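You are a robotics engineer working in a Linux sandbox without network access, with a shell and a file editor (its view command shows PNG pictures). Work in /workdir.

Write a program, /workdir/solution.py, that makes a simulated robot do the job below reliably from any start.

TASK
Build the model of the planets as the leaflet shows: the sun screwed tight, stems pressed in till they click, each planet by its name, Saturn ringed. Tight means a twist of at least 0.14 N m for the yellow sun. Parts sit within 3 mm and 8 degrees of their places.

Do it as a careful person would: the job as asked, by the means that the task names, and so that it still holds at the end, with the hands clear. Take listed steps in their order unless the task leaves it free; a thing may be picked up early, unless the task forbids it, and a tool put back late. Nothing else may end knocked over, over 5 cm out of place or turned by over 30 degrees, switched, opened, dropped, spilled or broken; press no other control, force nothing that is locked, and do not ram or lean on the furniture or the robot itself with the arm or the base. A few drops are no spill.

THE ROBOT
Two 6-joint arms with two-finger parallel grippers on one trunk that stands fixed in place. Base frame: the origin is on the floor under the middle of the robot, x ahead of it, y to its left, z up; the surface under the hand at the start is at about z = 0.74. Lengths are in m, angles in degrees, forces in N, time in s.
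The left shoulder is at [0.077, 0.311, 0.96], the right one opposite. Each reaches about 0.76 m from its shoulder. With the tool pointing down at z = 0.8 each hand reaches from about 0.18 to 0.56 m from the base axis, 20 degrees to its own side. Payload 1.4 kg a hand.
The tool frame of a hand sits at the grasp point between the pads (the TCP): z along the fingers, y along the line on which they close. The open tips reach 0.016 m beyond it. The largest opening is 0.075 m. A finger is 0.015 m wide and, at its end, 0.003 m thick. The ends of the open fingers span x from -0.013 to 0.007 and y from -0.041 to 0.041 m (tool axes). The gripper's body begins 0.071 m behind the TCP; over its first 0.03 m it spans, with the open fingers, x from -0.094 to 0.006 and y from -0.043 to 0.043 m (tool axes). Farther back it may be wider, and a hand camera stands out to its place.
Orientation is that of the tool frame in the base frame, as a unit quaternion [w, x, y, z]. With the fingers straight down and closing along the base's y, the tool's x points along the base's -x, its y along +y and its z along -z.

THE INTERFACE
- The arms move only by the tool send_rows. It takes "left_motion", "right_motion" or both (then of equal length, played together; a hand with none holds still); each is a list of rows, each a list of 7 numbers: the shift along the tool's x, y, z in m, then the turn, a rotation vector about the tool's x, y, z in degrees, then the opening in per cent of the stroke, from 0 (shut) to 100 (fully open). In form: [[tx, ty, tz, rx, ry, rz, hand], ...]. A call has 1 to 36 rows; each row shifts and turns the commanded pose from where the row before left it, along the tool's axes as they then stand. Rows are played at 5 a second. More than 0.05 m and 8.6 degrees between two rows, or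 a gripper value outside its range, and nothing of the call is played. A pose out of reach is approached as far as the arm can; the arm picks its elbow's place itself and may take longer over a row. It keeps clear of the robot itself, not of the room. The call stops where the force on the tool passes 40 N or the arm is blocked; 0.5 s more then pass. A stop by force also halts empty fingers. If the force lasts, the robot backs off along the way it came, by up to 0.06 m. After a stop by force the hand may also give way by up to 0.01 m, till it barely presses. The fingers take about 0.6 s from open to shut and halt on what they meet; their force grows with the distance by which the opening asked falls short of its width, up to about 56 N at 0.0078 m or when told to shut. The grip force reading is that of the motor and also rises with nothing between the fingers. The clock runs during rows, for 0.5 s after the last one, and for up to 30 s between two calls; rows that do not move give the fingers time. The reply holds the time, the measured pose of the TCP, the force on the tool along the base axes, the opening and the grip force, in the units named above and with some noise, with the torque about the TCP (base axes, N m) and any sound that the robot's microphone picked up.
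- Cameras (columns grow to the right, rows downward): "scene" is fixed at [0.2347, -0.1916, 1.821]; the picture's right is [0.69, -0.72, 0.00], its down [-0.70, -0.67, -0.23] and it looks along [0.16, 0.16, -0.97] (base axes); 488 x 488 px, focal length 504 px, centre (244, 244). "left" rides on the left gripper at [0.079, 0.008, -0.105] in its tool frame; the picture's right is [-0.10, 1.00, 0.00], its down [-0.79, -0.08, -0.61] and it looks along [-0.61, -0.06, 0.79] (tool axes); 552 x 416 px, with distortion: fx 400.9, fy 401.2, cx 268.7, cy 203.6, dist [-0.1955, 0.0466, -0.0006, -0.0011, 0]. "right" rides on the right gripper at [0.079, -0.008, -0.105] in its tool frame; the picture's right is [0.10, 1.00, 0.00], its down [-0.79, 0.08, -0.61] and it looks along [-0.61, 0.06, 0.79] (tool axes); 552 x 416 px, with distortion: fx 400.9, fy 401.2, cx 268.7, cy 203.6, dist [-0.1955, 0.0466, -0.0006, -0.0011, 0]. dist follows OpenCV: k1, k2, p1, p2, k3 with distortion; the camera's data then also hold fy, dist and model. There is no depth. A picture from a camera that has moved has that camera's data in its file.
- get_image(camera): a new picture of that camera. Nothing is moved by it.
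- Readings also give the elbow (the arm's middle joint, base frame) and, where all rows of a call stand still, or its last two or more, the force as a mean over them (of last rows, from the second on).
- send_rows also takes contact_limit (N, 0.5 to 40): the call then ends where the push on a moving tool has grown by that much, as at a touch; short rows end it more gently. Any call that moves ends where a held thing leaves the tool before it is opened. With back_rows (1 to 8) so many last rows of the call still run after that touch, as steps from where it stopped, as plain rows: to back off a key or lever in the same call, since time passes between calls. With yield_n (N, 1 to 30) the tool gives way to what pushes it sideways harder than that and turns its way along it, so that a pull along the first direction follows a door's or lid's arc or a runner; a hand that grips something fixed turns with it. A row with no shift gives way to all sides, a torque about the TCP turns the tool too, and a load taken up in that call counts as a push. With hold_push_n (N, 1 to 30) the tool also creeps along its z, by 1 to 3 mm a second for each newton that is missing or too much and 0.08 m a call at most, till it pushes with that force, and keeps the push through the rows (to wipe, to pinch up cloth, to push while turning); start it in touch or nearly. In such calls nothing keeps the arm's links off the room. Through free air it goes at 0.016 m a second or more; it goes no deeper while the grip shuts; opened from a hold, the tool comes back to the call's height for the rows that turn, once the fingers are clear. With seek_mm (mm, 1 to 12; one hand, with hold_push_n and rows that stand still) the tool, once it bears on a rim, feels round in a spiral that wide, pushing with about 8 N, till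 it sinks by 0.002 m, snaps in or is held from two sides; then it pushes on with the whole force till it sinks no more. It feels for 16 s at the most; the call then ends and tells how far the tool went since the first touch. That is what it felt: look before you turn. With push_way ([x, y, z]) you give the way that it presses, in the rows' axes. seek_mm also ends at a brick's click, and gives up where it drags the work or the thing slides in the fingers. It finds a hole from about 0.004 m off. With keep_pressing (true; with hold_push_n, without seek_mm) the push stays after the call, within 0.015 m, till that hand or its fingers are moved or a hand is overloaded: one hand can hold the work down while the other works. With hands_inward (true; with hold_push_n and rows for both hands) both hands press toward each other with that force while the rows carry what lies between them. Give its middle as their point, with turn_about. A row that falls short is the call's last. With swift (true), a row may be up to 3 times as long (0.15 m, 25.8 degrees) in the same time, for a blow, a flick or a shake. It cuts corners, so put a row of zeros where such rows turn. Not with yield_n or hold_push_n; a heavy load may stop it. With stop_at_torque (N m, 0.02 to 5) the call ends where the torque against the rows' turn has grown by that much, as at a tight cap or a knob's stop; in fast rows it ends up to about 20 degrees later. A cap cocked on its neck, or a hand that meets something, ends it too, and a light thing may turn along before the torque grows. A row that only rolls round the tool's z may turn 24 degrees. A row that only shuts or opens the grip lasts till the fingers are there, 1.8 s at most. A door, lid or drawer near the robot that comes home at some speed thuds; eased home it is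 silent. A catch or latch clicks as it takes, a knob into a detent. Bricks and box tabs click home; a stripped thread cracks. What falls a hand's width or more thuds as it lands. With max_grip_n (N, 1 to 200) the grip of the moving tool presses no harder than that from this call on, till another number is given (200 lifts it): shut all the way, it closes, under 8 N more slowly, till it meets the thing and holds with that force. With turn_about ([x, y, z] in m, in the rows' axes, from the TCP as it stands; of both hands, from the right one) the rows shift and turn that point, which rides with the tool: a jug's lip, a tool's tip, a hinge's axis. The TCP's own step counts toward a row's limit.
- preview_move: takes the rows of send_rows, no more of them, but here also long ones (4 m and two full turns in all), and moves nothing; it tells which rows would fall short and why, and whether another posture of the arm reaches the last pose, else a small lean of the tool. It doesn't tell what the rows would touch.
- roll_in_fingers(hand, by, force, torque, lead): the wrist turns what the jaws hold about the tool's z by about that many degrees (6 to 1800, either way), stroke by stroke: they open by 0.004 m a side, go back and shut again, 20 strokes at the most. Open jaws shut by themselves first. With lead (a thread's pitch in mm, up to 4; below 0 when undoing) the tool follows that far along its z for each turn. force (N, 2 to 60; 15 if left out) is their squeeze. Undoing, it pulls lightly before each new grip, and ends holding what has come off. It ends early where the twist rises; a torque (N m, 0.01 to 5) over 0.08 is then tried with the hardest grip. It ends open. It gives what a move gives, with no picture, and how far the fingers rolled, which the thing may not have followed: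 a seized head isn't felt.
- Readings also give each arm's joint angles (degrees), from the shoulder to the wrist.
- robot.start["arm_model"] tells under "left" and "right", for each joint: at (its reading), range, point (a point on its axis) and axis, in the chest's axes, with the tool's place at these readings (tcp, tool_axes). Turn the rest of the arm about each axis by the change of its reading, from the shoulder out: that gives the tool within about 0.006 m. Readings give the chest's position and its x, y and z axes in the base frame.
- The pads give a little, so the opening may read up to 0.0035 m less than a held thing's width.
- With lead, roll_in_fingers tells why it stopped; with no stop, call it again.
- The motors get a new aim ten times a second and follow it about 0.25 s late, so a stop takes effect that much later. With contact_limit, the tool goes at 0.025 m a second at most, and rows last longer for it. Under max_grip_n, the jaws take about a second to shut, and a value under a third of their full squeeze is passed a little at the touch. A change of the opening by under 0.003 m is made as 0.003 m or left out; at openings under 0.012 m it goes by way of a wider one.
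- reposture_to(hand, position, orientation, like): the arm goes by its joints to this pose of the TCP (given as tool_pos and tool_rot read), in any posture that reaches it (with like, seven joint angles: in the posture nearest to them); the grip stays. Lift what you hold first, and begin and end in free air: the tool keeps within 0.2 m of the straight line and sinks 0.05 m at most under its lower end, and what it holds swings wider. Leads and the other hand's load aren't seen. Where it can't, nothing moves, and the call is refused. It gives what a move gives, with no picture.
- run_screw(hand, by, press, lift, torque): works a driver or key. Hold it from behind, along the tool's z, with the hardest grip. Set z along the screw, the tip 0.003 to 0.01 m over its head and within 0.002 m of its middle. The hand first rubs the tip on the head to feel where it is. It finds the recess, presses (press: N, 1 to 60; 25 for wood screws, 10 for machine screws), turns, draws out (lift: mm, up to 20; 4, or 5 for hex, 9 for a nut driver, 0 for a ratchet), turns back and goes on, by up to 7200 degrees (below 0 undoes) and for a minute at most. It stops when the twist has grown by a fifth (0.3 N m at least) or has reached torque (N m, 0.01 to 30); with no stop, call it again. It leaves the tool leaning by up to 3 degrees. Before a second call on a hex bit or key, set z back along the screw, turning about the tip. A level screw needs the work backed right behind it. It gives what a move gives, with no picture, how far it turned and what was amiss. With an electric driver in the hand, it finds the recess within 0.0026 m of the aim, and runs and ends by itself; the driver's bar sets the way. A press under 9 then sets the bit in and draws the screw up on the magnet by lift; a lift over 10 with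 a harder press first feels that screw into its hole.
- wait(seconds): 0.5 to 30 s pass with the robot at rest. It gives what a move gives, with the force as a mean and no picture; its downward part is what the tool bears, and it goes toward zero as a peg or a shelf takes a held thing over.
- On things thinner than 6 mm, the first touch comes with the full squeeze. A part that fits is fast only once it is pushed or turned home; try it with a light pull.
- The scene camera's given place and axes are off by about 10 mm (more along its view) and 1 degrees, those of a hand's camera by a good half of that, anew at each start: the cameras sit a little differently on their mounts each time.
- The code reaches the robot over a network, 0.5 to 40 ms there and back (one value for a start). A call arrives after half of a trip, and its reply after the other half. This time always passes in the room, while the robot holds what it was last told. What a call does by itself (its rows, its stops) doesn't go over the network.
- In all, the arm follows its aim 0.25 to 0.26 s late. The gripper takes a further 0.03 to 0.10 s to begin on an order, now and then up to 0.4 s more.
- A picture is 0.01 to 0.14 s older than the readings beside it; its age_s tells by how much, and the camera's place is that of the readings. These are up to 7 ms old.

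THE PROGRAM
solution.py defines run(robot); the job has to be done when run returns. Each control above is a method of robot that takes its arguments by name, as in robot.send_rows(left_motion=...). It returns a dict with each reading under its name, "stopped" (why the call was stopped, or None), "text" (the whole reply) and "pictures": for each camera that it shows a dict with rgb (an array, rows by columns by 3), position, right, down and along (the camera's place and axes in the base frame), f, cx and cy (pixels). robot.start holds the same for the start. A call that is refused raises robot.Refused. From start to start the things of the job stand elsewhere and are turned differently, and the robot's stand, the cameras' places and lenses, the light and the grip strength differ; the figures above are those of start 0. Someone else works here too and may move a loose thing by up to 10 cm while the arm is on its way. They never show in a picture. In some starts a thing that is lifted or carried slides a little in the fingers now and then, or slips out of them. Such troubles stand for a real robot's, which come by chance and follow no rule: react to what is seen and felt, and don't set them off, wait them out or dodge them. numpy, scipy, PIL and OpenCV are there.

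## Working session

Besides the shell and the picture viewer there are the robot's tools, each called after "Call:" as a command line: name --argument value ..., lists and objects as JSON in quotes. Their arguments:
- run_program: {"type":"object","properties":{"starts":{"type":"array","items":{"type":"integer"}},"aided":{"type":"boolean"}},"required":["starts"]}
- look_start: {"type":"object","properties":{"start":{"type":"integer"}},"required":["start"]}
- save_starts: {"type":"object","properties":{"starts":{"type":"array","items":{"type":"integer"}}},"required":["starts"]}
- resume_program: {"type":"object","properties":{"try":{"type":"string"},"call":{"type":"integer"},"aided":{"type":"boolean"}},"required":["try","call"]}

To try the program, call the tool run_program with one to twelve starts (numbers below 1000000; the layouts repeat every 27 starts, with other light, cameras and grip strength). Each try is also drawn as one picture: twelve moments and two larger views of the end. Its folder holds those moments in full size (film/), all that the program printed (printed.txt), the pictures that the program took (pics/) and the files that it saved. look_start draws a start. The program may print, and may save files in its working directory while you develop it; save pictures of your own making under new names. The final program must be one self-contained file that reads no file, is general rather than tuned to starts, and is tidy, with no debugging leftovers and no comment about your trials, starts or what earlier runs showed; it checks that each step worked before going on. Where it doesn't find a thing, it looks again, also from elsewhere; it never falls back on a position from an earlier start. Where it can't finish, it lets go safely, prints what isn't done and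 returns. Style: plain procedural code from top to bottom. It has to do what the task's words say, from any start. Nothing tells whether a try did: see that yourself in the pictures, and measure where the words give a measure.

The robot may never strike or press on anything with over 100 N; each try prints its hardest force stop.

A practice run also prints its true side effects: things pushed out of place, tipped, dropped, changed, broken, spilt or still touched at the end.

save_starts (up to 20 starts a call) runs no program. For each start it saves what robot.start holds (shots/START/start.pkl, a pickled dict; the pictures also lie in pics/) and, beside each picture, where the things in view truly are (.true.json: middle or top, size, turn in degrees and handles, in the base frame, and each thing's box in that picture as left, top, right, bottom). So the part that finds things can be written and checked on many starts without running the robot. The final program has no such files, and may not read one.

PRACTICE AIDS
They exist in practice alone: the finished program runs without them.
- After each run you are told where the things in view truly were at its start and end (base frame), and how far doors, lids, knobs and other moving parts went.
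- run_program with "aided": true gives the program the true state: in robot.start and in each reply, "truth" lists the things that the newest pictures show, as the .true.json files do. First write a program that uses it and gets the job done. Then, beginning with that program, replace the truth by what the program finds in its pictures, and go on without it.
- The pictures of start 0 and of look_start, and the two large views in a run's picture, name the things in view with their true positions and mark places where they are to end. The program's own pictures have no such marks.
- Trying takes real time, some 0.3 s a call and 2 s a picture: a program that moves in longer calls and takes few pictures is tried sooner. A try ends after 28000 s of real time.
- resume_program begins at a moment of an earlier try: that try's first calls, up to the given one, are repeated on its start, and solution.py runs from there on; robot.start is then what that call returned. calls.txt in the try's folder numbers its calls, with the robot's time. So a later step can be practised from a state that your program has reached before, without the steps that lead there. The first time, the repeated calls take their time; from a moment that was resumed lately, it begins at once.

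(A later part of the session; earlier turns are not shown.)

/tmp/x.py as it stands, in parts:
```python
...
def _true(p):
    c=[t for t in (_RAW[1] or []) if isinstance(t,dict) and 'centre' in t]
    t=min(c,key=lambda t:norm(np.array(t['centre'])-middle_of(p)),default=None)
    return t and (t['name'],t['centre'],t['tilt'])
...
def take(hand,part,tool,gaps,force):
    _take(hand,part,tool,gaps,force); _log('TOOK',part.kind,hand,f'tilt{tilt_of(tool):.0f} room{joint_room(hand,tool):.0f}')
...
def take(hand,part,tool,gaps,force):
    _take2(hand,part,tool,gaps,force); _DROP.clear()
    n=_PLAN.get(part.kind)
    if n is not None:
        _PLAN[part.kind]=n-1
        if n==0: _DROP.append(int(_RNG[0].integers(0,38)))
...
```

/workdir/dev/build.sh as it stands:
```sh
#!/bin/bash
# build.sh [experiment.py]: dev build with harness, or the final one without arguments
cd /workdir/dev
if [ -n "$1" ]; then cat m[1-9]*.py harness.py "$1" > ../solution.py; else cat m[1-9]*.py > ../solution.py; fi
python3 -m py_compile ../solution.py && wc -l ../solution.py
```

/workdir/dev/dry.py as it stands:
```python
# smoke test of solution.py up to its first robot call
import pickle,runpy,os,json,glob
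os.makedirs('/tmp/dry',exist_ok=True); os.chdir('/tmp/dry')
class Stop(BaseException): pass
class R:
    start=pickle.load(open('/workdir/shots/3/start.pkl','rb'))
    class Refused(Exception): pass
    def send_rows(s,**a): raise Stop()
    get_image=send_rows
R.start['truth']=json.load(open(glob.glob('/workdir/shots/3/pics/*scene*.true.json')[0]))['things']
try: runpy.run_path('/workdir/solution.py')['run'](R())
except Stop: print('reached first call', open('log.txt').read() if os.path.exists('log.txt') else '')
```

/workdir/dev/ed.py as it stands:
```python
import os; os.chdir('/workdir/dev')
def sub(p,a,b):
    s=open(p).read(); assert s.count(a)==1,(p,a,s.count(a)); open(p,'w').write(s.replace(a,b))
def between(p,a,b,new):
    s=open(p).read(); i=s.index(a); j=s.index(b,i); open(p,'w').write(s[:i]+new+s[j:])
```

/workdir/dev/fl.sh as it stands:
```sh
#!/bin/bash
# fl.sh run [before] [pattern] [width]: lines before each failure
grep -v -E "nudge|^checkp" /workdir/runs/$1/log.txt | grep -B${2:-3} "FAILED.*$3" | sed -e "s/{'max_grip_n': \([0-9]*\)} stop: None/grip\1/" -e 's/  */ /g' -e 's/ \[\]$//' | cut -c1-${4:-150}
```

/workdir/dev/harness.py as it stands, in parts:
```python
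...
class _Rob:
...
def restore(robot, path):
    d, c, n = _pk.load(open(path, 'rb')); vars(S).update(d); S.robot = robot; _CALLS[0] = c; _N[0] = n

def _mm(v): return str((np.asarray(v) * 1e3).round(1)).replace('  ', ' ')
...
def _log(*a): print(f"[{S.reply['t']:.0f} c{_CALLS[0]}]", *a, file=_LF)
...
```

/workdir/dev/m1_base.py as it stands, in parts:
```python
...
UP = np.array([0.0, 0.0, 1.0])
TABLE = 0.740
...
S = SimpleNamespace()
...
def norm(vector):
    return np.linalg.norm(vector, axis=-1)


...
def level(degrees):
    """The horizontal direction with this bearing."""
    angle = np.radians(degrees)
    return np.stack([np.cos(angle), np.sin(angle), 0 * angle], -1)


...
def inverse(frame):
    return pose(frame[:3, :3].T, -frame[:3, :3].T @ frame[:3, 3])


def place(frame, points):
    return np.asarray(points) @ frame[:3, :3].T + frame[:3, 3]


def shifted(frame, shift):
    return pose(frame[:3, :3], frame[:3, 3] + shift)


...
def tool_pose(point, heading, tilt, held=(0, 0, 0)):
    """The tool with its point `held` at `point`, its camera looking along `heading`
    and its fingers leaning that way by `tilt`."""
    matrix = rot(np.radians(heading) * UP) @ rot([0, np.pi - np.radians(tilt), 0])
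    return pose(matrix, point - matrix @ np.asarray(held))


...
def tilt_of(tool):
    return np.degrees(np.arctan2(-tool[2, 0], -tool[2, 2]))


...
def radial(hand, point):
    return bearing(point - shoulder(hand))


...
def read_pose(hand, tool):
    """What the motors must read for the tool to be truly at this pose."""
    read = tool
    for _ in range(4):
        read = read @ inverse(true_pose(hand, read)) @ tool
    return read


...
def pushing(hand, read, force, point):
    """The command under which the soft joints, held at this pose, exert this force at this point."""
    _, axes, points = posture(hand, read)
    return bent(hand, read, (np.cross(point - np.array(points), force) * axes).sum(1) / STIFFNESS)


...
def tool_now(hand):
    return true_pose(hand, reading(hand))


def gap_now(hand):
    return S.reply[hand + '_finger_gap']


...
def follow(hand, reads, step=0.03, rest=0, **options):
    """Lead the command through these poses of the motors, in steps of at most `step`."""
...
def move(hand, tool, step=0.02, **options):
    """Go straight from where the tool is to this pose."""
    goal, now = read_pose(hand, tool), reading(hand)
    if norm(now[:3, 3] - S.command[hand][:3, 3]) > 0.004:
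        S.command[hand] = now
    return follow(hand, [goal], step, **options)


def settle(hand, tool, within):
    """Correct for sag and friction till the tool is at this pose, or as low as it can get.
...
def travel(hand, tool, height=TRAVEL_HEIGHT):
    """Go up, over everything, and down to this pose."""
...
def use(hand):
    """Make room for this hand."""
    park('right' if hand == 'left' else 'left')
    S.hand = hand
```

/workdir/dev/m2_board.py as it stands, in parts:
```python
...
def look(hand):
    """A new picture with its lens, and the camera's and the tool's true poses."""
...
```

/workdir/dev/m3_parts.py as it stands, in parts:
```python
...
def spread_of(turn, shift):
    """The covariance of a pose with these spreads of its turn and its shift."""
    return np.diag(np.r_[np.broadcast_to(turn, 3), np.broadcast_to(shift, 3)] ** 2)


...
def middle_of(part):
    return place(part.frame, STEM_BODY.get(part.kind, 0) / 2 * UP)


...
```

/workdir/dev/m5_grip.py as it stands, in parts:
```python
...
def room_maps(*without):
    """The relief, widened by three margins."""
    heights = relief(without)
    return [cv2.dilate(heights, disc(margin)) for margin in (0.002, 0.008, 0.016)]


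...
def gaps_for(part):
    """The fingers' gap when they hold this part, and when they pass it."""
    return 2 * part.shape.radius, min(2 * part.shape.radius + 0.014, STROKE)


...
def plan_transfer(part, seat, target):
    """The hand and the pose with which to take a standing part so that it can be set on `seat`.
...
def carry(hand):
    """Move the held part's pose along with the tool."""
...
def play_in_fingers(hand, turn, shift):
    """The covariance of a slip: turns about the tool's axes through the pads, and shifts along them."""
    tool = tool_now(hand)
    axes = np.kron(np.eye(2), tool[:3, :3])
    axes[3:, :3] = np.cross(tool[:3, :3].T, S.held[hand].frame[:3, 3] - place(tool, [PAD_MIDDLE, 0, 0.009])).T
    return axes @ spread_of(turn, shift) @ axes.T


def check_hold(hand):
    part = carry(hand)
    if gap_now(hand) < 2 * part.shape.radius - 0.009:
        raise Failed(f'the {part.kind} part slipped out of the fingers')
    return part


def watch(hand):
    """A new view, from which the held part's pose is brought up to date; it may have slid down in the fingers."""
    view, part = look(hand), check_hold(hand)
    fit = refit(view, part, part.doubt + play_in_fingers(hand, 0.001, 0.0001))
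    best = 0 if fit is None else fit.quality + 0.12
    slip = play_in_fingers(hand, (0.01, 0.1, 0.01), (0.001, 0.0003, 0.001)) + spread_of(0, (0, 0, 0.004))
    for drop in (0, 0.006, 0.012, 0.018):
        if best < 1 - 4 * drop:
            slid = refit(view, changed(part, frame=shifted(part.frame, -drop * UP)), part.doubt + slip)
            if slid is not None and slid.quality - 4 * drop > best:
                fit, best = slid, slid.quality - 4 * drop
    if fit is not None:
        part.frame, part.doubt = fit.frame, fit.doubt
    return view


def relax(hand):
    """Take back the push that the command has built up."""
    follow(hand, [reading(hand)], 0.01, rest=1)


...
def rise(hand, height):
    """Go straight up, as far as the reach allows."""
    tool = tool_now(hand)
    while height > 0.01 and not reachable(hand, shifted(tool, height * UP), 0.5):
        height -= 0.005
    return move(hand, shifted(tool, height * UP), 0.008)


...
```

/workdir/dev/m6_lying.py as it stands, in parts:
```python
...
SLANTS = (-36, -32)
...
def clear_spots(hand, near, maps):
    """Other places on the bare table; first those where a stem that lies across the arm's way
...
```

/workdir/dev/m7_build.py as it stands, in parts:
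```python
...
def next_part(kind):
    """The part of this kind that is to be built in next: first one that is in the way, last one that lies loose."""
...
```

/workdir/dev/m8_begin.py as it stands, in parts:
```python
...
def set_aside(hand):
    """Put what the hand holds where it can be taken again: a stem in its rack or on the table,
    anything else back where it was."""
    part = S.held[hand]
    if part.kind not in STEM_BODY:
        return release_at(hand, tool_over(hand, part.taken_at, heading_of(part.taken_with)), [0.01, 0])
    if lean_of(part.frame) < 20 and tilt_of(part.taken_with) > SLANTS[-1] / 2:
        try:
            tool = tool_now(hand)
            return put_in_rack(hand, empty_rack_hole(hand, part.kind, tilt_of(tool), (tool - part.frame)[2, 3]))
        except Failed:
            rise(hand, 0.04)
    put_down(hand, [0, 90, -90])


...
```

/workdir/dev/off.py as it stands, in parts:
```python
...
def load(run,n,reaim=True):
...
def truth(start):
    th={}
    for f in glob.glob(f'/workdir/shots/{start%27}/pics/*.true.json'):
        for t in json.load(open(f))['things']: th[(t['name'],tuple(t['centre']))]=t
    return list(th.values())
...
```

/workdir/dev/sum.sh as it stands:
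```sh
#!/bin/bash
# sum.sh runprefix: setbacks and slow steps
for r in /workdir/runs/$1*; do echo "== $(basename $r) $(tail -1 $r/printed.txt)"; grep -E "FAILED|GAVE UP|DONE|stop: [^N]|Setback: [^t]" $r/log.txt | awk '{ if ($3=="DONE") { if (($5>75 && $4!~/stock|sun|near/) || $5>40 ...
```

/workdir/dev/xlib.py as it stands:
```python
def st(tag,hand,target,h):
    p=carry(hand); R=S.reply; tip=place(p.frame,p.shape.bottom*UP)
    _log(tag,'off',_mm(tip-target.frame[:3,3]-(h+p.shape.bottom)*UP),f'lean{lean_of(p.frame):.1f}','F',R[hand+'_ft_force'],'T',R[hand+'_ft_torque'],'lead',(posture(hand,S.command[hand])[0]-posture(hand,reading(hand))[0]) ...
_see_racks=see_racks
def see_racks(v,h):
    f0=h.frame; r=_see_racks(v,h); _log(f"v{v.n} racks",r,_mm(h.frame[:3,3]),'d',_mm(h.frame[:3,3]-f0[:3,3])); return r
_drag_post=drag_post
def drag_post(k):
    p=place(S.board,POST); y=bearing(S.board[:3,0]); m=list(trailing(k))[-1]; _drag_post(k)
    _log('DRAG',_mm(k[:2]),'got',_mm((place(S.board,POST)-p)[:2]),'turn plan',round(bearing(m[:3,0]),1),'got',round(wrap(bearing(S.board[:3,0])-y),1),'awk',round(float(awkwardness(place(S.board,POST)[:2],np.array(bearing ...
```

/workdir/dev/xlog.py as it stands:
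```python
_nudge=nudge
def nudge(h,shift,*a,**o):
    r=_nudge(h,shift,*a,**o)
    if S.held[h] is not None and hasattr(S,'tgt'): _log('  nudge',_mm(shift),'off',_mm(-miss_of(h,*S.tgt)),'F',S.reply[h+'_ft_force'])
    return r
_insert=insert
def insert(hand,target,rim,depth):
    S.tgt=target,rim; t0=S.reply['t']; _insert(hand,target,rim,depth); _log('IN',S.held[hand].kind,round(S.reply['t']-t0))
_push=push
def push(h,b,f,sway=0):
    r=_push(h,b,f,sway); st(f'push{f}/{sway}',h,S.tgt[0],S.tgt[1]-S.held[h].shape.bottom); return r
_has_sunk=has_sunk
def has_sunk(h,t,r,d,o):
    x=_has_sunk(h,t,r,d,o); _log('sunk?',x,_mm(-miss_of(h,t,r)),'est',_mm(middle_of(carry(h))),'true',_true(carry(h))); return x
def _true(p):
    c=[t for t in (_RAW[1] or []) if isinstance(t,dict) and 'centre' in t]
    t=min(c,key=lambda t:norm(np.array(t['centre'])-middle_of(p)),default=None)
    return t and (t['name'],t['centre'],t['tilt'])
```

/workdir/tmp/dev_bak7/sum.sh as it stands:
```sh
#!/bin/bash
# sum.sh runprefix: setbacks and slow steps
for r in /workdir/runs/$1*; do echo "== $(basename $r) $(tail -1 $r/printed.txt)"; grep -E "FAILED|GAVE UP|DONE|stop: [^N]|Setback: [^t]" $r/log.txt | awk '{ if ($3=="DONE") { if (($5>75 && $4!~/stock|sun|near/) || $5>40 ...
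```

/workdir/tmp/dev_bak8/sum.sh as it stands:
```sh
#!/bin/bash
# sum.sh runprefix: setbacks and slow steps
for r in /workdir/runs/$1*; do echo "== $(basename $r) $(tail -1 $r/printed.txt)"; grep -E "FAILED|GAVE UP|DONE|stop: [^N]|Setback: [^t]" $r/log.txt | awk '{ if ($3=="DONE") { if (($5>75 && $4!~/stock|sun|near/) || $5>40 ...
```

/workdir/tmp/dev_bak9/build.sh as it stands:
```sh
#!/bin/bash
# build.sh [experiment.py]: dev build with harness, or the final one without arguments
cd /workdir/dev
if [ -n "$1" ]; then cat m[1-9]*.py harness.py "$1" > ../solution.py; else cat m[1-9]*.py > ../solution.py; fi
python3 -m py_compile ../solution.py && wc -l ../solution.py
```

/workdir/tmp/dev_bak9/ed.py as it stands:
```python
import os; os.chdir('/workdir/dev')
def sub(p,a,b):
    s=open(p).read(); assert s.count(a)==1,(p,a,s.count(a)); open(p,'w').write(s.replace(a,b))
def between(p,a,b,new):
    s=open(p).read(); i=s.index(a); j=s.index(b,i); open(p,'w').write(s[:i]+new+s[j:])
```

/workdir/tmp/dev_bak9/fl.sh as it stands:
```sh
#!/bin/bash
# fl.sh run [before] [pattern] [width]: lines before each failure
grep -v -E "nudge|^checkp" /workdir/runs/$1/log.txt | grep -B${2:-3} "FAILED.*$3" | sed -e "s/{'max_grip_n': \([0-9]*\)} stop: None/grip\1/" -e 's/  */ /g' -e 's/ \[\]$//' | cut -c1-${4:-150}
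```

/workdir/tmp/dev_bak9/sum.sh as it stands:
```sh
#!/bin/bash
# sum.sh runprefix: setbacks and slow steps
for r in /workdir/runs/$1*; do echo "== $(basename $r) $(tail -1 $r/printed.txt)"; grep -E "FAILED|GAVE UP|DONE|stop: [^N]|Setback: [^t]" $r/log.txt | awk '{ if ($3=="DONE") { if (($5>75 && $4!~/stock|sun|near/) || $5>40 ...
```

```bash
cd /workdir/dev; cat > /tmp/e5.py <<'E'
exec(open('/workdir/dev/ed.py').read())
sub('m5_grip.py','''    slip = play_in_fingers(hand, (0.01, 0.1, 0.01), (0.001, 0.0003, 0.001)) + spread_of(0, (0, 0, 0.004))
''','''    slip = play_in_fingers(hand, (0.01, 0.005 if slanted(part) else 0.1, 0.01), (0.001, 0.0003, 0.001))
    slip += spread_of(0, (0, 0, 0.004))
''')
sub('m5_grip.py','''def check_hold(hand):''','''def slanted(part):
    """Whether this held stem was taken lying, with the fingers leaning toward its foot; it can't turn in them then."""
    return tilt_of(part.taken_with) < -20


def check_hold(hand):''')
sub('m8_begin.py','tilt_of(part.taken_with) > SLANTS[-1] / 2','not slanted(part)')
E
python3 /tmp/e5.py; cd ..; grep -h "Setback" runs/04[3-9]*/printed.txt runs/05[0-2]*/printed.txt | sort | uniq -c | sort -rn | cut -c1-120; grep -l "not where" runs/0[45]*/printed.txt | tr '\n' ' '; cat > /tmp/t8.py <<'E'
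# things that jumped between two consecutive pictures while no tool was near
import pickle,glob,numpy as np
for run in sorted(glob.glob('/workdir/runs/0[45]*')):
    if int(run.split('/')[-1][:3]) not in (43,44,49,50,52,54) or run[-3:] in ('190','192','195'): continue
    last={}
    fs=sorted(glob.glob(run+'/v*.pkl'))
    for f in fs[:70]+fs[70::6]:
        try: d=pickle.load(open(f,'rb'))
        except Exception: continue
        for t in d['truth'] or []:
            if not isinstance(t,dict) or 'centre' not in t: continue
            nm=t['name']; c=np.array(t['centre'])
            if 'stem' in nm:
                if t.get('tilt',0)<60: continue
            if c[2]>0.78 and nm!='planet board' and ('planet' in nm or 'sun' in nm): last.pop(nm,None); continue
            if nm in last and np.linalg.norm((c-last[nm][0])[:2])>0.02 and abs(c[2]-last[nm][0][2])<0.01 and not (nm=='planet board' and 'drag' in d['who']) and not('stem' in nm and d['t']>700):
                print(run[-12:],nm,last[nm][0],c,round(last[nm][1]),round(d['t']),d['who'][:40])
            last[nm]=(c,d['t'])
E
python3 /tmp/t8.py | head -30
```

```text
     11 Setback: the short part is not where it was
      9 Setback: the post part is not where it was
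      6 Setback: the loose stem is not where it was
      4 Setback: the sun part is not where it was
      4 Setback: the short part was missed
      4 Setback: the long part is not where it was
      4 Setback: the Saturn part was not found
      3 Setback: the sun is not where it was
      3 Setback: the long part did not go into its place
      3 Setback: the fingers did not get down to the Jupiter part
      3 Setback: no hand can bring the ring part to its place
      2 Setback: the sun did not come tight
      2 Setback: the stem for Mars did not click
      2 Setback: the short part did not go into its place
      2 Setback: the loose stem could not be taken
      2 Setback: the hand was stopped at the sun
      2 Setback: the fingers did not get down to the sun part
      1 Setback: the stem for Venus did not click
      1 Setback: the ring part was missed
      1 Setback: the right arm did not get through: out of reach
      1 Setback: the rack is not where it was
      1 Setback: the loose stem cannot be taken where it lies
      1 Setback: the long part was missed
      1 Setback: the left arm did not get through: stopped in row 8 (left hand): the held thing left the tool; the comma
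      1 Setback: the left arm did not get through: stopped in row 7 (left hand): the force on the tool passed its limit 
      1 Setback: the left arm did not get through: out of reach
      1 Setback: the fingers did not get down to the short part
      1 Setback: the fingers did not get down to the ring part
      1 Setback: the Venus part is not where it was
      1 Setback: the Uranus part is not where it was
      1 Setback: the Earth part is not where it was
      1 Setback: no hand can bring the Uranus part to its place
      1 Setback: no hand can bring the Earth part to its place
      1 Setback: Saturn is not in its place
runs/040_start41/printed.txt runs/040_start47/printed.txt runs/040_start59/printed.txt runs/040_start60/printed.txt runs/042_start86/printed.txt runs/042_start89/printed.txt runs/042_start95/printed.txt runs/043_start113/printed.txt runs/043_start118/printed.txt runs/043_start120/printed.txt runs/043_start128/printed.txt runs/043_start134/printed.txt runs/044_start137/printed.txt runs/044_start139/printed.txt runs/044_start140/printed.txt runs/044_start145/printed.txt runs/044_start147/printed.txt runs/049_start170/printed.txt runs/049_start171/printed.txt runs/050_start177/printed.txt runs/050_start179/printed.txt runs/050_start180/printed.txt runs/052_start175/printed.txt runs/052_start177/printed.txt runs/054_start192/printed.txt 043_start118 planet board [0.415 0.112 0.77 ] [0.369 0.043 0.77 ] 308 350 watch<watch<fetch
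044_start145 planet board [0.423 0.128 0.77 ] [0.364 0.04  0.77 ] 309 359 come_to<take<take
050_start179 planet board [0.481 0.083 0.77 ] [0.402 0.056 0.77 ] 594 639 come_to<take<take
052_start175 planet board [0.37  0.004 0.77 ] [ 0.398 -0.027  0.77 ] 701 721 watch<watch<bring
052_start175 planet board [ 0.398 -0.027  0.77 ] [ 0.382 -0.01   0.77 ] 870 882 watch<watch<sight
052_start175 planet board [0.379 0.    0.77 ] [ 0.368 -0.025  0.77 ] 1724 1740 watch<watch<sight
052_start175 planet board [ 0.368 -0.025  0.77 ] [ 0.353 -0.01   0.771] 1754 1768 watch<watch<sight
052_start175 planet board [ 0.344 -0.006  0.77 ] [0.32  0.017 0.774] 1782 1797 watch<watch<sight
052_start175 planet board [0.323 0.012 0.77 ] [0.316 0.039 0.778] 1854 1868 watch<watch<sight
052_start175 planet board [0.317 0.047 0.777] [0.327 0.074 0.777] 1897 1915 watch<watch<sight
052_start175 planet ring [0.63  0.233 0.755] [0.647 0.244 0.755] 1897 1915 watch<watch<sight
052_start177 planet board [0.38  0.173 0.77 ] [0.368 0.106 0.77 ] 321 363 watch<watch<bring
052_start184 planet board [0.408 0.18  0.77 ] [0.335 0.023 0.77 ] 304 354 come_to<take<take
```

```bash
cd /workdir; cat > /tmp/t8.py <<'E'
exec(open('/workdir/dev/off.py').read())
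names=set()
for run in sorted(glob.glob('/workdir/runs/0[45]*')):
    if int(run.split('/')[-1][:3]) not in (40,42,43,44,49,50,52,54): continue
    T=truth(int(run.split('start')[1])); seen=set()
    for f in sorted(glob.glob(run+'/v*.pkl'))[:42]:
        d=pickle.load(open(f,'rb'))
        if 'drag' in d['who']: break
        for t in d['truth'] or []:
            if not isinstance(t,dict) or 'centre' not in t: continue
            names.add(t['name'])
            same=[u for u in T if u['name']==t['name'] and 'centre' in u]
            if 'stem' in t['name'] and t.get('tilt',0)<60: continue
            if same and min(norm(np.array(u['centre'])-t['centre']) for u in same)>0.008 and t['name'] not in seen:
                seen.add(t['name']); print(run[-12:],t['name'],t['centre'],same[0]['centre'],round(d['t']))
print(names)
E
python3 /tmp/t8.py | head; for r in 049_start170 049_start171 050_start177 050_start180 052_start177; do echo $r; dev/fl.sh $r 1 "not where" 130 | head -2; done
```

```text
{'name plate', 'planet board', 'long gold stem', 'red planet', 'planet ring', 'short silver stem', 'orange planet', 'planet tray', 'yellow sun', 'purple planet', 'teal planet', 'stem tray', 'trophy base', 'beige planet', 'dome nut', 'cream planet', 'planet model leaflet', 'grey planet', 'blue planet', 'trophy cup lid'}
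049_start170
[962 c703] v154 short/loose FAIL q0.00 s1.00 at[386.1 258.8 745.6] d[0. 0. 0.] lean89.1 intool[ 3. 13.9 32.7]
[962 c703] FAILED the loose stem is not where it was examine<take_lying<stand_up<fetch<set_stem
049_start171
[170 c87] v38 post/placed ok q0.69 s1.00 at[597.2 189.5 763.2] d[-0.4 0.3 0.7] lean0.8 intool[-4.3 2.9 73.4]
[170 c87] FAILED the post part is not where it was come_to<drag_post<drag_post<bring_board_near<traced
050_start177
[213 c106] v46 post/placed FAIL q0.18 s1.00 at[591.3 141.6 762. ] d[0. 0. 0.] lean0.0 intool[16.3 1.9 66.9]
[213 c106] FAILED the post part is not where it was come_to<drag_post<drag_post<bring_board_near<traced
050_start180
[193 c100] v43 post/placed FAIL q0.00 s0.00 at[373.1 130.8 760.7] d[0. 0. 0.] lean0.0 intool[ 85.9 -23.6 50.1]
[193 c100] FAILED the post part is not where it was come_to<drag_post<drag_post<bring_board_near<traced
052_start177
[1272 c967] v236 short/racked FAIL q0.17 s1.00 at[450.2 423.2 759.3] d[0. 0. 0.] lean0.0 intool[15.4 -1.4 78.8]
[1272 c967] FAILED the short part is not where it was come_to<take<take<fetch<set_stem
```

```bash
cd /workdir/dev; grep "checkpoint take_stock\|checkpoint bring" ../runs/054_start185/log.txt; cat > x31.py <<'E'
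def run(robot):
    restore(_Rob(robot),'/workdir/runs/054_start185/ck_take_stock.pkl')
    for kind,F in (('Mercury',5),('Earth',4),('Jupiter',4),('sun',4)):
        part=next_part(kind); hand,tool=plan_transfer(part,part.frame[:3,3]+0.05*UP,part); use(hand)
        take(hand,part,tool,gaps_for(part),5); watch(hand); r=part.shape.ball
        spot=next(clear_spots(hand,middle_of(part),room_maps())); head=radial(hand,spot)
        tool=tool_pose(np.r_[spot[:2],TABLE+r],head,0,place(inverse(tool_now(hand)),middle_of(part)))
        travel(hand,shifted(tool,0.01*UP)); move(hand,tool,0.004); settle(hand,tool,0.001); watch(hand); _log('DOWN',_true(carry(hand)))
        for a in (60,120,60,0):
            goal=read_pose(hand,shifted(tool,np.radians(a)*r*level(head)))
            follow(hand,[pushing(hand,goal,-F*UP,goal[:3,3])],0.003,rest=1); look(hand)
            _log('ROLL',kind,a,'by tool',round(np.degrees((tool_now(hand)-tool)[:3,3]@level(head)/r)),_mm((tool_now(hand)-tool)[:3,3]),_true(carry(hand)),S.reply[hand+'_ft_force'],gap_now(hand))
        relax(hand); rise(hand,0.03); watch(hand); _log('UP',_true(carry(hand))); set_aside(hand); look(hand); _log('BACK',_true(part))
E
cat xlib.py xlog.py xfull.py x31.py > /tmp/x.py; ./build.sh /tmp/x.py
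```

```text
checkpoint take_stock call 80 t 169.5
checkpoint bring_board_near call 142 t 243.6
2666 ../solution.py
```

Call:
resume_program --try "054_start185" --call 80 --aided true

```text
start 185: the program ran to its end; ended at 390 s after 195 calls; force stops 0; side effects: none; picture: runs/055_start185/film.png
truly, at the start (base frame, m): planet board middle [0.472, 0.03, 0.77], turned -176.0 degrees; grey planet middle [0.496, -0.256, 0.754], turned -94.0 degrees; cream planet middle [0.437, -0.172, 0.757], turned -94.0 degrees; blue planet middle [0.564, -0.26, 0.757], turned -94.0 degrees; red planet middle [0.502, -0.176, 0.755], turned -94.0 degrees; orange planet middle [0.641, -0.185, 0.766], turned -94.0 degrees; planet ring middle [0.633, 0.4, 0.755], turned -89.0 degrees; beige planet middle [0.636, -0.265, 0.762], turned -94.0 degrees; teal planet middle [0.432, -0.252, 0.76], turned -94.0 degrees; purple planet middle [0.569, -0.18, 0.759], turned -94.0 degrees; short silver stem middle [0.27, 0.26, 0.746], turned -130.0 degrees; long gold stem middle [0.436, 0.388, 0.786], turned -89.0 degrees; short silver stem middle [0.481, 0.318, 0.771], turned -89.0 degrees; long gold stem middle [0.481, 0.388, 0.786], turned -89.0 degrees; short silver stem middle [0.526, 0.319, 0.771], turned -89.0 degrees; long gold stem middle [0.526, 0.389, 0.786], turned -89.0 degrees
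truly, at the end (base frame, m): planet board middle [0.472, 0.03, 0.77], turned -176.0 degrees; grey planet middle [0.497, -0.257, 0.754], turned -95.0 degrees; cream planet middle [0.437, -0.172, 0.757], turned -94.0 degrees; blue planet middle [0.518, -0.272, 0.757], turned 16.0 degrees; red planet middle [0.502, -0.176, 0.755], turned -94.0 degrees; orange planet middle [0.607, -0.211, 0.767], turned -95.0 degrees; planet ring middle [0.633, 0.4, 0.755], turned -89.0 degrees; beige planet middle [0.636, -0.265, 0.762], turned -94.0 degrees; teal planet middle [0.432, -0.252, 0.76], turned -94.0 degrees; purple planet middle [0.569, -0.181, 0.759], turned -93.0 degrees; short silver stem middle [0.27, 0.26, 0.746], turned -130.0 degrees; long gold stem middle [0.436, 0.388, 0.786], turned -89.0 degrees; short silver stem middle [0.481, 0.318, 0.771], turned -89.0 degrees; long gold stem middle [0.481, 0.388, 0.786], turned -89.0 degrees; short silver stem middle [0.526, 0.319, 0.771], turned -89.0 degrees; long gold stem middle [0.526, 0.389, 0.786], turned -89.0 degrees
```

```bash
cd /workdir; r=$(ls -d runs/055*); grep -E "ROLL|DOWN|UP|BACK|FAILED|stop: [^N]" $r/log.txt | sed 's/  */ /g' | cut -c1-170
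```

```text
[202 c106] DOWN ('grey planet', [0.455, -0.424, 0.749], 10)
[204 c108] ROLL Mercury 60 by tool -11 [-1.6 0.9 -2.2] ('grey planet', [0.453, -0.424, 0.749], 0) [-5.0, 1.1, 5.3] 0.0183
[205 c110] ROLL Mercury 120 by tool -4 [-0.6 0.6 -1.7] ('grey planet', [0.454, -0.424, 0.749], 2) [-4.4, 0.8, 5.6] 0.0183
[207 c112] ROLL Mercury 60 by tool -7 [-1. 0.8 -1.7] ('grey planet', [0.453, -0.424, 0.749], 1) [1.8, -0.4, 6.7] 0.0183
[209 c114] ROLL Mercury 0 by tool -12 [-1.8 0.7 -2.1] ('grey planet', [0.453, -0.424, 0.749], 0) [4.2, -1.6, 4.9] 0.0183
[211 c117] UP ('grey planet', [0.448, -0.422, 0.77], 1)
[222 c125] BACK ('grey planet', [0.497, -0.257, 0.754], 0)
[245 c146] DOWN ('blue planet', [0.473, -0.431, 0.753], 15)
[247 c148] ROLL Earth 60 by tool 1 [0.5 0.6 1.6] ('blue planet', [0.474, -0.431, 0.753], 17) [-4.1, 1.7, 4.3] 0.025
[249 c150] ROLL Earth 120 by tool 47 [10.5 -2.2 -0.4] ('blue planet', [0.482, -0.433, 0.753], 50) [-5.7, 1.5, 4.4] 0.025
[251 c152] ROLL Earth 60 by tool 35 [ 7.8 -1.9 -0.6] ('blue planet', [0.481, -0.433, 0.753], 48) [2.9, -0.6, 5.0] 0.025
[253 c154] ROLL Earth 0 by tool 21 [ 4.6 -1.1 -0.6] ('blue planet', [0.48, -0.433, 0.753], 41) [4.4, -2.5, 3.3] 0.025
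[255 c157] UP ('blue planet', [0.472, -0.43, 0.778], 42)
[272 c173] BACK ('blue planet', [0.518, -0.272, 0.757], 160)
[293 c190] DOWN ('orange planet', [0.475, -0.431, 0.762], 26)
[296 c192] ROLL Jupiter 60 by tool 52 [19.3 -5.5 -0.4] ('orange planet', [0.491, -0.436, 0.762], 66) [-9.9, 3.1, 4.4] 0.0426
[298 c194] ROLL Jupiter 120 by tool 103 [ 37.6 -12.2 -2.6] ('orange planet', [0.505, -0.441, 0.761], 103) [-10.8, 4.2, 3.2] 0.0424
[300 c196] ROLL Jupiter 60 by tool 73 [ 26. -10. -4.3] ('orange planet', [0.497, -0.439, 0.761], 84) [3.9, -0.7, 2.7] 0.0424
[303 c198] ROLL Jupiter 0 by tool 16 [ 5.6 -2.5 -6.7] ('orange planet', [0.477, -0.433, 0.762], 38) [3.6, -1.1, 1.5] 0.042
[305 c201] UP ('orange planet', [0.479, -0.434, 0.785], 39)
[325 c219] BACK ('orange planet', [0.607, -0.211, 0.767], 84)
[358 c247] DOWN ('short silver stem', [0.27, 0.26, 0.746], 90)
[361 c249] ROLL sun 60 by tool 44 [20.3 4.2 -2.7] ('long gold stem', [0.436, 0.388, 0.786], 0) [-2.2, -0.7, 1.8] 0.0525
[364 c251] ROLL sun 120 by tool 104 [48.1 9.3 -6.3] ('long gold stem', [0.436, 0.388, 0.786], 0) [-2.9, 0.3, 0.8] 0.0523
[366 c253] ROLL sun 60 by tool 60 [27.6 5.5 -6. ] ('long gold stem', [0.436, 0.388, 0.786], 0) [4.4, 0.5, -1.0] 0.0523
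[369 c255] ROLL sun 0 by tool -4 [-2.1 -0.1 -5.7] ('short silver stem', [0.27, 0.26, 0.746], 90) [1.7, 0.9, -0.7] 0.0523
[372 c258] UP ('short silver stem', [0.27, 0.26, 0.746], 90)
[390 c275] BACK ('planet ring', [0.633, 0.4, 0.755], 0)
```

```bash
cd /workdir/dev; cat xlib.py xlog.py xfull.py > /tmp/x.py; ./build.sh /tmp/x.py; python3 dry.py
```

```text
2653 ../solution.py
reached first call 
```

Call:
run_program --starts '[186,208,201,205,194,215]' --aided true

```text
start 186: the program ran to its end; ended at 1576 s after 1271 calls; force stops 0; side effects: none; picture: runs/056_start186/film.png
truly, at the start (base frame, m): planet board middle [0.501, 0.068, 0.77], turned -94.0 degrees; grey planet middle [0.502, -0.256, 0.754], turned -88.0 degrees; cream planet middle [0.434, -0.178, 0.757], turned -88.0 degrees; blue planet middle [0.57, -0.254, 0.757], turned -88.0 degrees; red planet middle [0.499, -0.176, 0.755], turned -88.0 degrees; orange planet middle [0.639, -0.172, 0.766], turned -88.0 degrees; planet ring middle [0.633, 0.426, 0.755], turned -88.0 degrees; beige planet middle [0.642, -0.252, 0.762], turned -88.0 degrees; teal planet middle [0.437, -0.258, 0.76], turned -88.0 degrees; purple planet middle [0.567, -0.174, 0.759], turned -88.0 degrees; short silver stem middle [0.32, 0.294, 0.746], turned 93.0 degrees; long gold stem middle [0.437, 0.409, 0.786], turned -88.0 degrees; short silver stem middle [0.484, 0.341, 0.771], turned -88.0 degrees; long gold stem middle [0.482, 0.411, 0.786], turned -88.0 degrees; short silver stem middle [0.529, 0.343, 0.771], turned -88.0 degrees; long gold stem middle [0.527, 0.413, 0.786], turned -88.0 degrees
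truly, at the end (base frame, m): planet board middle [0.371, 0.064, 0.77], turned -57.0 degrees; grey planet middle [0.295, 0.107, 0.8], turned -28.0 degrees; cream planet middle [0.378, 0.134, 0.833], turned -52.0 degrees; blue planet middle [0.323, 0.063, 0.803], turned -37.0 degrees; red planet middle [0.409, 0.088, 0.831], turned -55.0 degrees; orange planet middle [0.36, 0.008, 0.812], turned -55.0 degrees; planet ring middle [0.446, 0.03, 0.838], turned -176.0 degrees; beige planet middle [0.447, 0.03, 0.838], turned -82.0 degrees; teal planet middle [0.401, -0.054, 0.806], turned -60.0 degrees; purple planet middle [0.487, -0.03, 0.835], turned -92.0 degrees; short silver stem middle [0.401, -0.054, 0.775], turned -147.0 degrees; long gold stem middle [0.379, 0.135, 0.79], turned -120.0 degrees; short silver stem middle [0.295, 0.107, 0.775], turned -144.0 degrees; long gold stem middle [0.409, 0.089, 0.79], turned -132.0 degrees; short silver stem middle [0.324, 0.064, 0.775], turned -135.0 degrees; long gold stem middle [0.447, 0.03, 0.79], turned -136.0 degrees
The model is built.

start 208: the program ran to its end; ended at 1623 s after 1206 calls; force stops 0; side effects: none; picture: runs/056_start208/film.png
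truly, at the start (base frame, m): planet board middle [0.492, 0.139, 0.77], turned -173.0 degrees; grey planet middle [0.501, -0.251, 0.754], turned -90.0 degrees; cream planet middle [0.436, -0.171, 0.757], turned -90.0 degrees; blue planet middle [0.569, -0.251, 0.757], turned -90.0 degrees; red planet middle [0.501, -0.171, 0.755], turned -90.0 degrees; orange planet middle [0.641, -0.171, 0.766], turned -90.0 degrees; planet ring middle [0.632, 0.41, 0.755], turned -90.0 degrees; beige planet middle [0.641, -0.251, 0.762], turned -90.0 degrees; teal planet middle [0.436, -0.251, 0.76], turned -90.0 degrees; purple planet middle [0.569, -0.171, 0.759], turned -90.0 degrees; short silver stem middle [0.291, 0.3, 0.746], turned -12.0 degrees; long gold stem middle [0.435, 0.4, 0.786], turned -90.0 degrees; short silver stem middle [0.48, 0.33, 0.771], turned -90.0 degrees; long gold stem middle [0.48, 0.4, 0.786], turned -90.0 degrees; short silver stem middle [0.525, 0.33, 0.771], turned -90.0 degrees; long gold stem middle [0.525, 0.4, 0.786], turned -90.0 degrees
truly, at the end (base frame, m): planet board middle [0.382, 0.135, 0.77], turned -157.0 degrees; grey planet middle [0.439, 0.202, 0.8], turned -34.0 degrees; cream planet middle [0.45, 0.115, 0.833], turned -30.0 degrees; blue planet middle [0.391, 0.183, 0.803], turned -48.0 degrees; red planet middle [0.399, 0.094, 0.831], turned -76.0 degrees; orange planet middle [0.33, 0.157, 0.812], turned 20.0 degrees; planet ring middle [0.335, 0.068, 0.838], turned -173.0 degrees; beige planet middle [0.335, 0.067, 0.838], turned -43.0 degrees; teal planet middle [0.26, 0.128, 0.806], turned -39.0 degrees; purple planet middle [0.268, 0.039, 0.835], turned -93.0 degrees; short silver stem middle [0.261, 0.128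, 0.775], turned -143.0 degrees; long gold stem middle [0.45, 0.115, 0.79], turned -129.0 degrees; short silver stem middle [0.439, 0.202, 0.775], turned -117.0 degrees; long gold stem middle [0.4, 0.094, 0.79], turned -134.0 degrees; short silver stem middle [0.391, 0.182, 0.775], turned -121.0 degrees; long gold stem middle [0.335, 0.067, 0.79], turned -142.0 degrees
Setback: the loose stem is not where it was
Setback: the Neptune part is not where it was
The model is built.

start 201: the program ran to its end; ended at 1803 s after 1500 calls; force stops 0; side effects: none; picture: runs/056_start201/film.png
truly, at the start (base frame, m): planet board middle [0.439, 0.067, 0.77], turned 163.0 degrees; grey planet middle [0.495, -0.262, 0.754], turned -92.0 degrees; cream planet middle [0.433, -0.18, 0.757], turned -92.0 degrees; blue planet middle [0.563, -0.264, 0.757], turned -92.0 degrees; red planet middle [0.498, -0.182, 0.755], turned -92.0 degrees; orange planet middle [0.638, -0.187, 0.766], turned -92.0 degrees; planet ring middle [0.632, 0.41, 0.755], turned -90.0 degrees; beige planet middle [0.635, -0.267, 0.762], turned -92.0 degrees; teal planet middle [0.431, -0.26, 0.76], turned -92.0 degrees; purple planet middle [0.566, -0.184, 0.759], turned -92.0 degrees; short silver stem middle [0.24, 0.297, 0.746], turned 119.0 degrees; long gold stem middle [0.435, 0.4, 0.786], turned -90.0 degrees; short silver stem middle [0.48, 0.33, 0.771], turned -90.0 degrees; long gold stem middle [0.48, 0.4, 0.786], turned -90.0 degrees; short silver stem middle [0.525, 0.33, 0.771], turned -90.0 degrees; long gold stem middle [0.525, 0.4, 0.786], turned -90.0 degrees
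truly, at the end (base frame, m): planet board middle [0.398, 0.032, 0.77], turned -119.0 degrees; grey planet middle [0.401, 0.12, 0.8], turned -46.0 degrees; cream planet middle [0.464, 0.058, 0.833], turned -67.0 degrees; blue planet middle [0.375, 0.074, 0.803], turned -50.0 degrees; red planet middle [0.436, 0.01, 0.831], turned -67.0 degrees; orange planet middle [0.343, 0.017, 0.812], turned -53.0 degrees; planet ring middle [0.402, -0.05, 0.838], turned -179.0 degrees; beige planet middle [0.402, -0.05, 0.838], turned -99.0 degrees; teal planet middle [0.306, -0.048, 0.806], turned -52.0 degrees; purple planet middle [0.367, -0.114, 0.835], turned -93.0 degrees; short silver stem middle [0.306, -0.048, 0.775], turned 126.0 degrees; long gold stem middle [0.464, 0.058, 0.79], turned -137.0 degrees; short silver stem middle [0.401, 0.12, 0.775], turned -155.0 degrees; long gold stem middle [0.437, 0.01, 0.79], turned -141.0 degrees; short silver stem middle [0.375, 0.075, 0.775], turned -133.0 degrees; long gold stem middle [0.402, -0.051, 0.79], turned -149.0 degrees
Setback: the fingers did not get down to the sun part
The model is built.

start 205: the program ran to its end; ended at 1702 s after 1318 calls; force stops 0; side effects: none; picture: runs/056_start205/film.png
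truly, at the start (base frame, m): planet board middle [0.48, 0.123, 0.77], turned 165.0 degrees; grey planet middle [0.505, -0.25, 0.754], turned -90.0 degrees; cream planet middle [0.44, -0.17, 0.757], turned -90.0 degrees; blue planet middle [0.573, -0.25, 0.757], turned -90.0 degrees; red planet middle [0.505, -0.17, 0.755], turned -90.0 degrees; orange planet middle [0.645, -0.17, 0.766], turned -90.0 degrees; planet ring middle [0.632, 0.41, 0.755], turned -90.0 degrees; beige planet middle [0.645, -0.25, 0.762], turned -90.0 degrees; teal planet middle [0.44, -0.25, 0.76], turned -90.0 degrees; purple planet middle [0.573, -0.17, 0.759], turned -90.0 degrees; short silver stem middle [0.438, 0.371, 0.751], turned 120.0 degrees; long gold stem middle [0.435, 0.4, 0.786], turned -90.0 degrees; short silver stem middle [0.48, 0.33, 0.771], turned -90.0 degrees; long gold stem middle [0.48, 0.4, 0.786], turned -90.0 degrees; short silver stem middle [0.525, 0.33, 0.771], turned -90.0 degrees; long gold stem middle [0.525, 0.4, 0.786], turned -90.0 degrees
truly, at the end (base frame, m): planet board middle [0.375, 0.045, 0.77], turned 114.0 degrees; grey planet middle [0.443, -0.011, 0.8], turned -59.0 degrees; cream planet middle [0.356, -0.024, 0.833], turned -64.0 degrees; blue planet middle [0.422, 0.037, 0.803], turned -41.0 degrees; red planet middle [0.333, 0.026, 0.831], turned -46.0 degrees; orange planet middle [0.395, 0.098, 0.812], turned -62.0 degrees; planet ring middle [0.304, 0.09, 0.838], turned -174.0 degrees; beige planet middle [0.305, 0.09, 0.838], turned -37.0 degrees; teal planet middle [0.364, 0.166, 0.806], turned -21.0 degrees; purple planet middle [0.276, 0.156, 0.835], turned -88.0 degrees; short silver stem middle [0.364, 0.166, 0.775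], turned 52.0 degrees; long gold stem middle [0.356, -0.024, 0.79], turned -153.0 degrees; short silver stem middle [0.443, -0.01, 0.775], turned -115.0 degrees; long gold stem middle [0.334, 0.026, 0.79], turned -149.0 degrees; short silver stem middle [0.422, 0.037, 0.775], turned -131.0 degrees; long gold stem middle [0.305, 0.09, 0.79], turned -144.0 degrees
Setback: the fingers did not get down to the Jupiter part
The model is built.

start 194: the program ran to its end; ended at 1542 s after 1202 calls; force stops 0; side effects: none; picture: runs/056_start194/film.png
truly, at the start (base frame, m): planet board middle [0.518, 0.134, 0.77], turned -116.0 degrees; grey planet middle [0.505, -0.2, 0.754], turned -90.0 degrees; cream planet middle [0.44, -0.12, 0.757], turned -90.0 degrees; blue planet middle [0.573, -0.2, 0.757], turned -90.0 degrees; red planet middle [0.505, -0.12, 0.755], turned -90.0 degrees; orange planet middle [0.645, -0.12, 0.766], turned -90.0 degrees; planet ring middle [0.632, 0.46, 0.755], turned -90.0 degrees; beige planet middle [0.645, -0.2, 0.762], turned -90.0 degrees; teal planet middle [0.44, -0.2, 0.76], turned -90.0 degrees; purple planet middle [0.573, -0.12, 0.759], turned -90.0 degrees; short silver stem middle [0.435, 0.346, 0.751], turned 94.0 degrees; long gold stem middle [0.435, 0.45, 0.786], turned -90.0 degrees; short silver stem middle [0.48, 0.38, 0.771], turned -90.0 degrees; long gold stem middle [0.48, 0.45, 0.786], turned -90.0 degrees; short silver stem middle [0.525, 0.38, 0.771], turned -90.0 degrees; long gold stem middle [0.525, 0.45, 0.786], turned -90.0 degrees
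truly, at the end (base frame, m): planet board middle [0.354, 0.108, 0.77], turned -67.0 degrees; grey planet middle [0.287, 0.164, 0.8], turned -39.0 degrees; blue planet middle [0.307, 0.116, 0.803], turned -81.0 degrees; red planet middle [0.396, 0.125, 0.831], turned -80.0 degrees; orange planet middle [0.333, 0.056, 0.812], turned -53.0 degrees; planet ring middle [0.421, 0.062, 0.838], turned -158.0 degrees; beige planet middle [0.423, 0.061, 0.838], turned -56.0 degrees; teal planet middle [0.362, -0.014, 0.806], turned -70.0 degrees; purple planet middle [0.45, -0.006, 0.835], turned -112.0 degrees; short silver stem middle [0.362, -0.013, 0.775], turned 53.0 degrees; long gold stem middle [0.375, 0.176, 0.79], turned -136.0 degrees; short silver stem middle [0.287, 0.165, 0.775], turned -134.0 degrees; long gold stem middle [0.396, 0.125, 0.79], turned -132.0 degrees; long gold stem middle [0.423, 0.061, 0.79], turned -141.0 degrees; short silver stem middle [0.333, 0.056, 0.775], turned -144.0 degrees; long gold stem middle [0.451, -0.005, 0.79], turned -142.0 degrees
The model is built.

start 215: the program ran to its end; ended at 1642 s after 1222 calls; force stops 0; side effects: none; picture: runs/056_start215/film.png
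truly, at the start (base frame, m): planet board middle [0.446, 0.192, 0.77], turned 151.0 degrees; grey planet middle [0.497, -0.165, 0.754], turned -92.0 degrees; cream planet middle [0.435, -0.083, 0.757], turned -92.0 degrees; blue planet middle [0.565, -0.168, 0.757], turned -92.0 degrees; red planet middle [0.5, -0.085, 0.755], turned -92.0 degrees; orange planet middle [0.64, -0.091, 0.766], turned -92.0 degrees; planet ring middle [0.632, 0.51, 0.755], turned -90.0 degrees; teal planet middle [0.432, -0.163, 0.76], turned -92.0 degrees; purple planet middle [0.568, -0.088, 0.759], turned -92.0 degrees; short silver stem middle [0.403, 0.375, 0.746], turned 124.0 degrees; long gold stem middle [0.435, 0.5, 0.786], turned -90.0 degrees; short silver stem middle [0.48, 0.43, 0.771], turned -90.0 degrees; long gold stem middle [0.48, 0.5, 0.786], turned -90.0 degrees; short silver stem middle [0.525, 0.43, 0.771], turned -90.0 degrees; long gold stem middle [0.525, 0.5, 0.786], turned -90.0 degrees; short silver stem middle [0.57, 0.43, 0.771], turned -90.0 degrees
truly, at the end (base frame, m): planet board middle [0.334, 0.114, 0.77], turned 115.0 degrees; grey planet middle [0.403, 0.06, 0.8], turned -61.0 degrees; cream planet middle [0.316, 0.045, 0.833], turned -20.0 degrees; blue planet middle [0.381, 0.107, 0.803], turned -44.0 degrees; red planet middle [0.293, 0.096, 0.831], turned -87.0 degrees; orange planet middle [0.354, 0.168, 0.812], turned -72.0 degrees; planet ring middle [0.263, 0.159, 0.838], turned -164.0 degrees; beige planet middle [0.264, 0.159, 0.838], turned -83.0 degrees; teal planet middle [0.323, 0.235, 0.806], turned -44.0 degrees; purple planet middle [0.234, 0.225, 0.835], turned -72.0 degrees; short silver stem middle [0.323, 0.236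, 0.775], turned -7.0 degrees; long gold stem middle [0.316, 0.046, 0.79], turned -165.0 degrees; short silver stem middle [0.403, 0.06, 0.775], turned -141.0 degrees; long gold stem middle [0.293, 0.096, 0.79], turned -161.0 degrees; short silver stem middle [0.381, 0.107, 0.775], turned -137.0 degrees; long gold stem middle [0.264, 0.159, 0.79], turned -149.0 degrees
Setback: the left arm did not get through: stopped in row 5 (left hand): the held thing left the tool; the commanded pose is now the measured one
The model is built.
```

```bash
cd /workdir; dev/sum.sh 056
```

```text
== 056_start186 The model is built.
[729 set_stem_Mars 92
[853 set_stem_Neptune 76
[1144 set_stem_Uranus 153
== 056_start194 The model is built.
[1102 set_stem_Uranus 199
== 056_start201 The model is built.
[355 c242] FAILED the fingers did not get down to the sun part take<take<fetch<set_sun<screw_sun
[1016 set_stem_Saturn 226
[1325 set_stem_Uranus 102
[1718 set_planet_Jupiter 80
== 056_start205 The model is built.
[705 screw_sun 437
[1221 set_stem_Uranus 169
[1568 c1210] FAILED the fingers did not get down to the Jupiter part take<take<fetch<set_planet<traced
== 056_start208 The model is built.
[919 c667] FAILED the loose stem is not where it was examine<take_lying<stand_up<fetch<set_stem
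[1102 set_stem_Uranus 216
[1259 c938] FAILED the Neptune part is not where it was come_to<take<take<fetch<set_planet
[1331 set_planet_Neptune 78
== 056_start215 The model is built.
[812 set_stem_Saturn 81
[1064 c727] l {} stop: stopped in row 5 (left hand): the held thing left the tool; the commanded pose is now the measured one F [0.0, -0.2, -0.5] gap 
[1064 c727] FAILED the left arm did not get through: stopped in row 5 (left hand): the held thing left the tool; the commanded pose is now the measure
[1181 set_stem_Uranus 156
```

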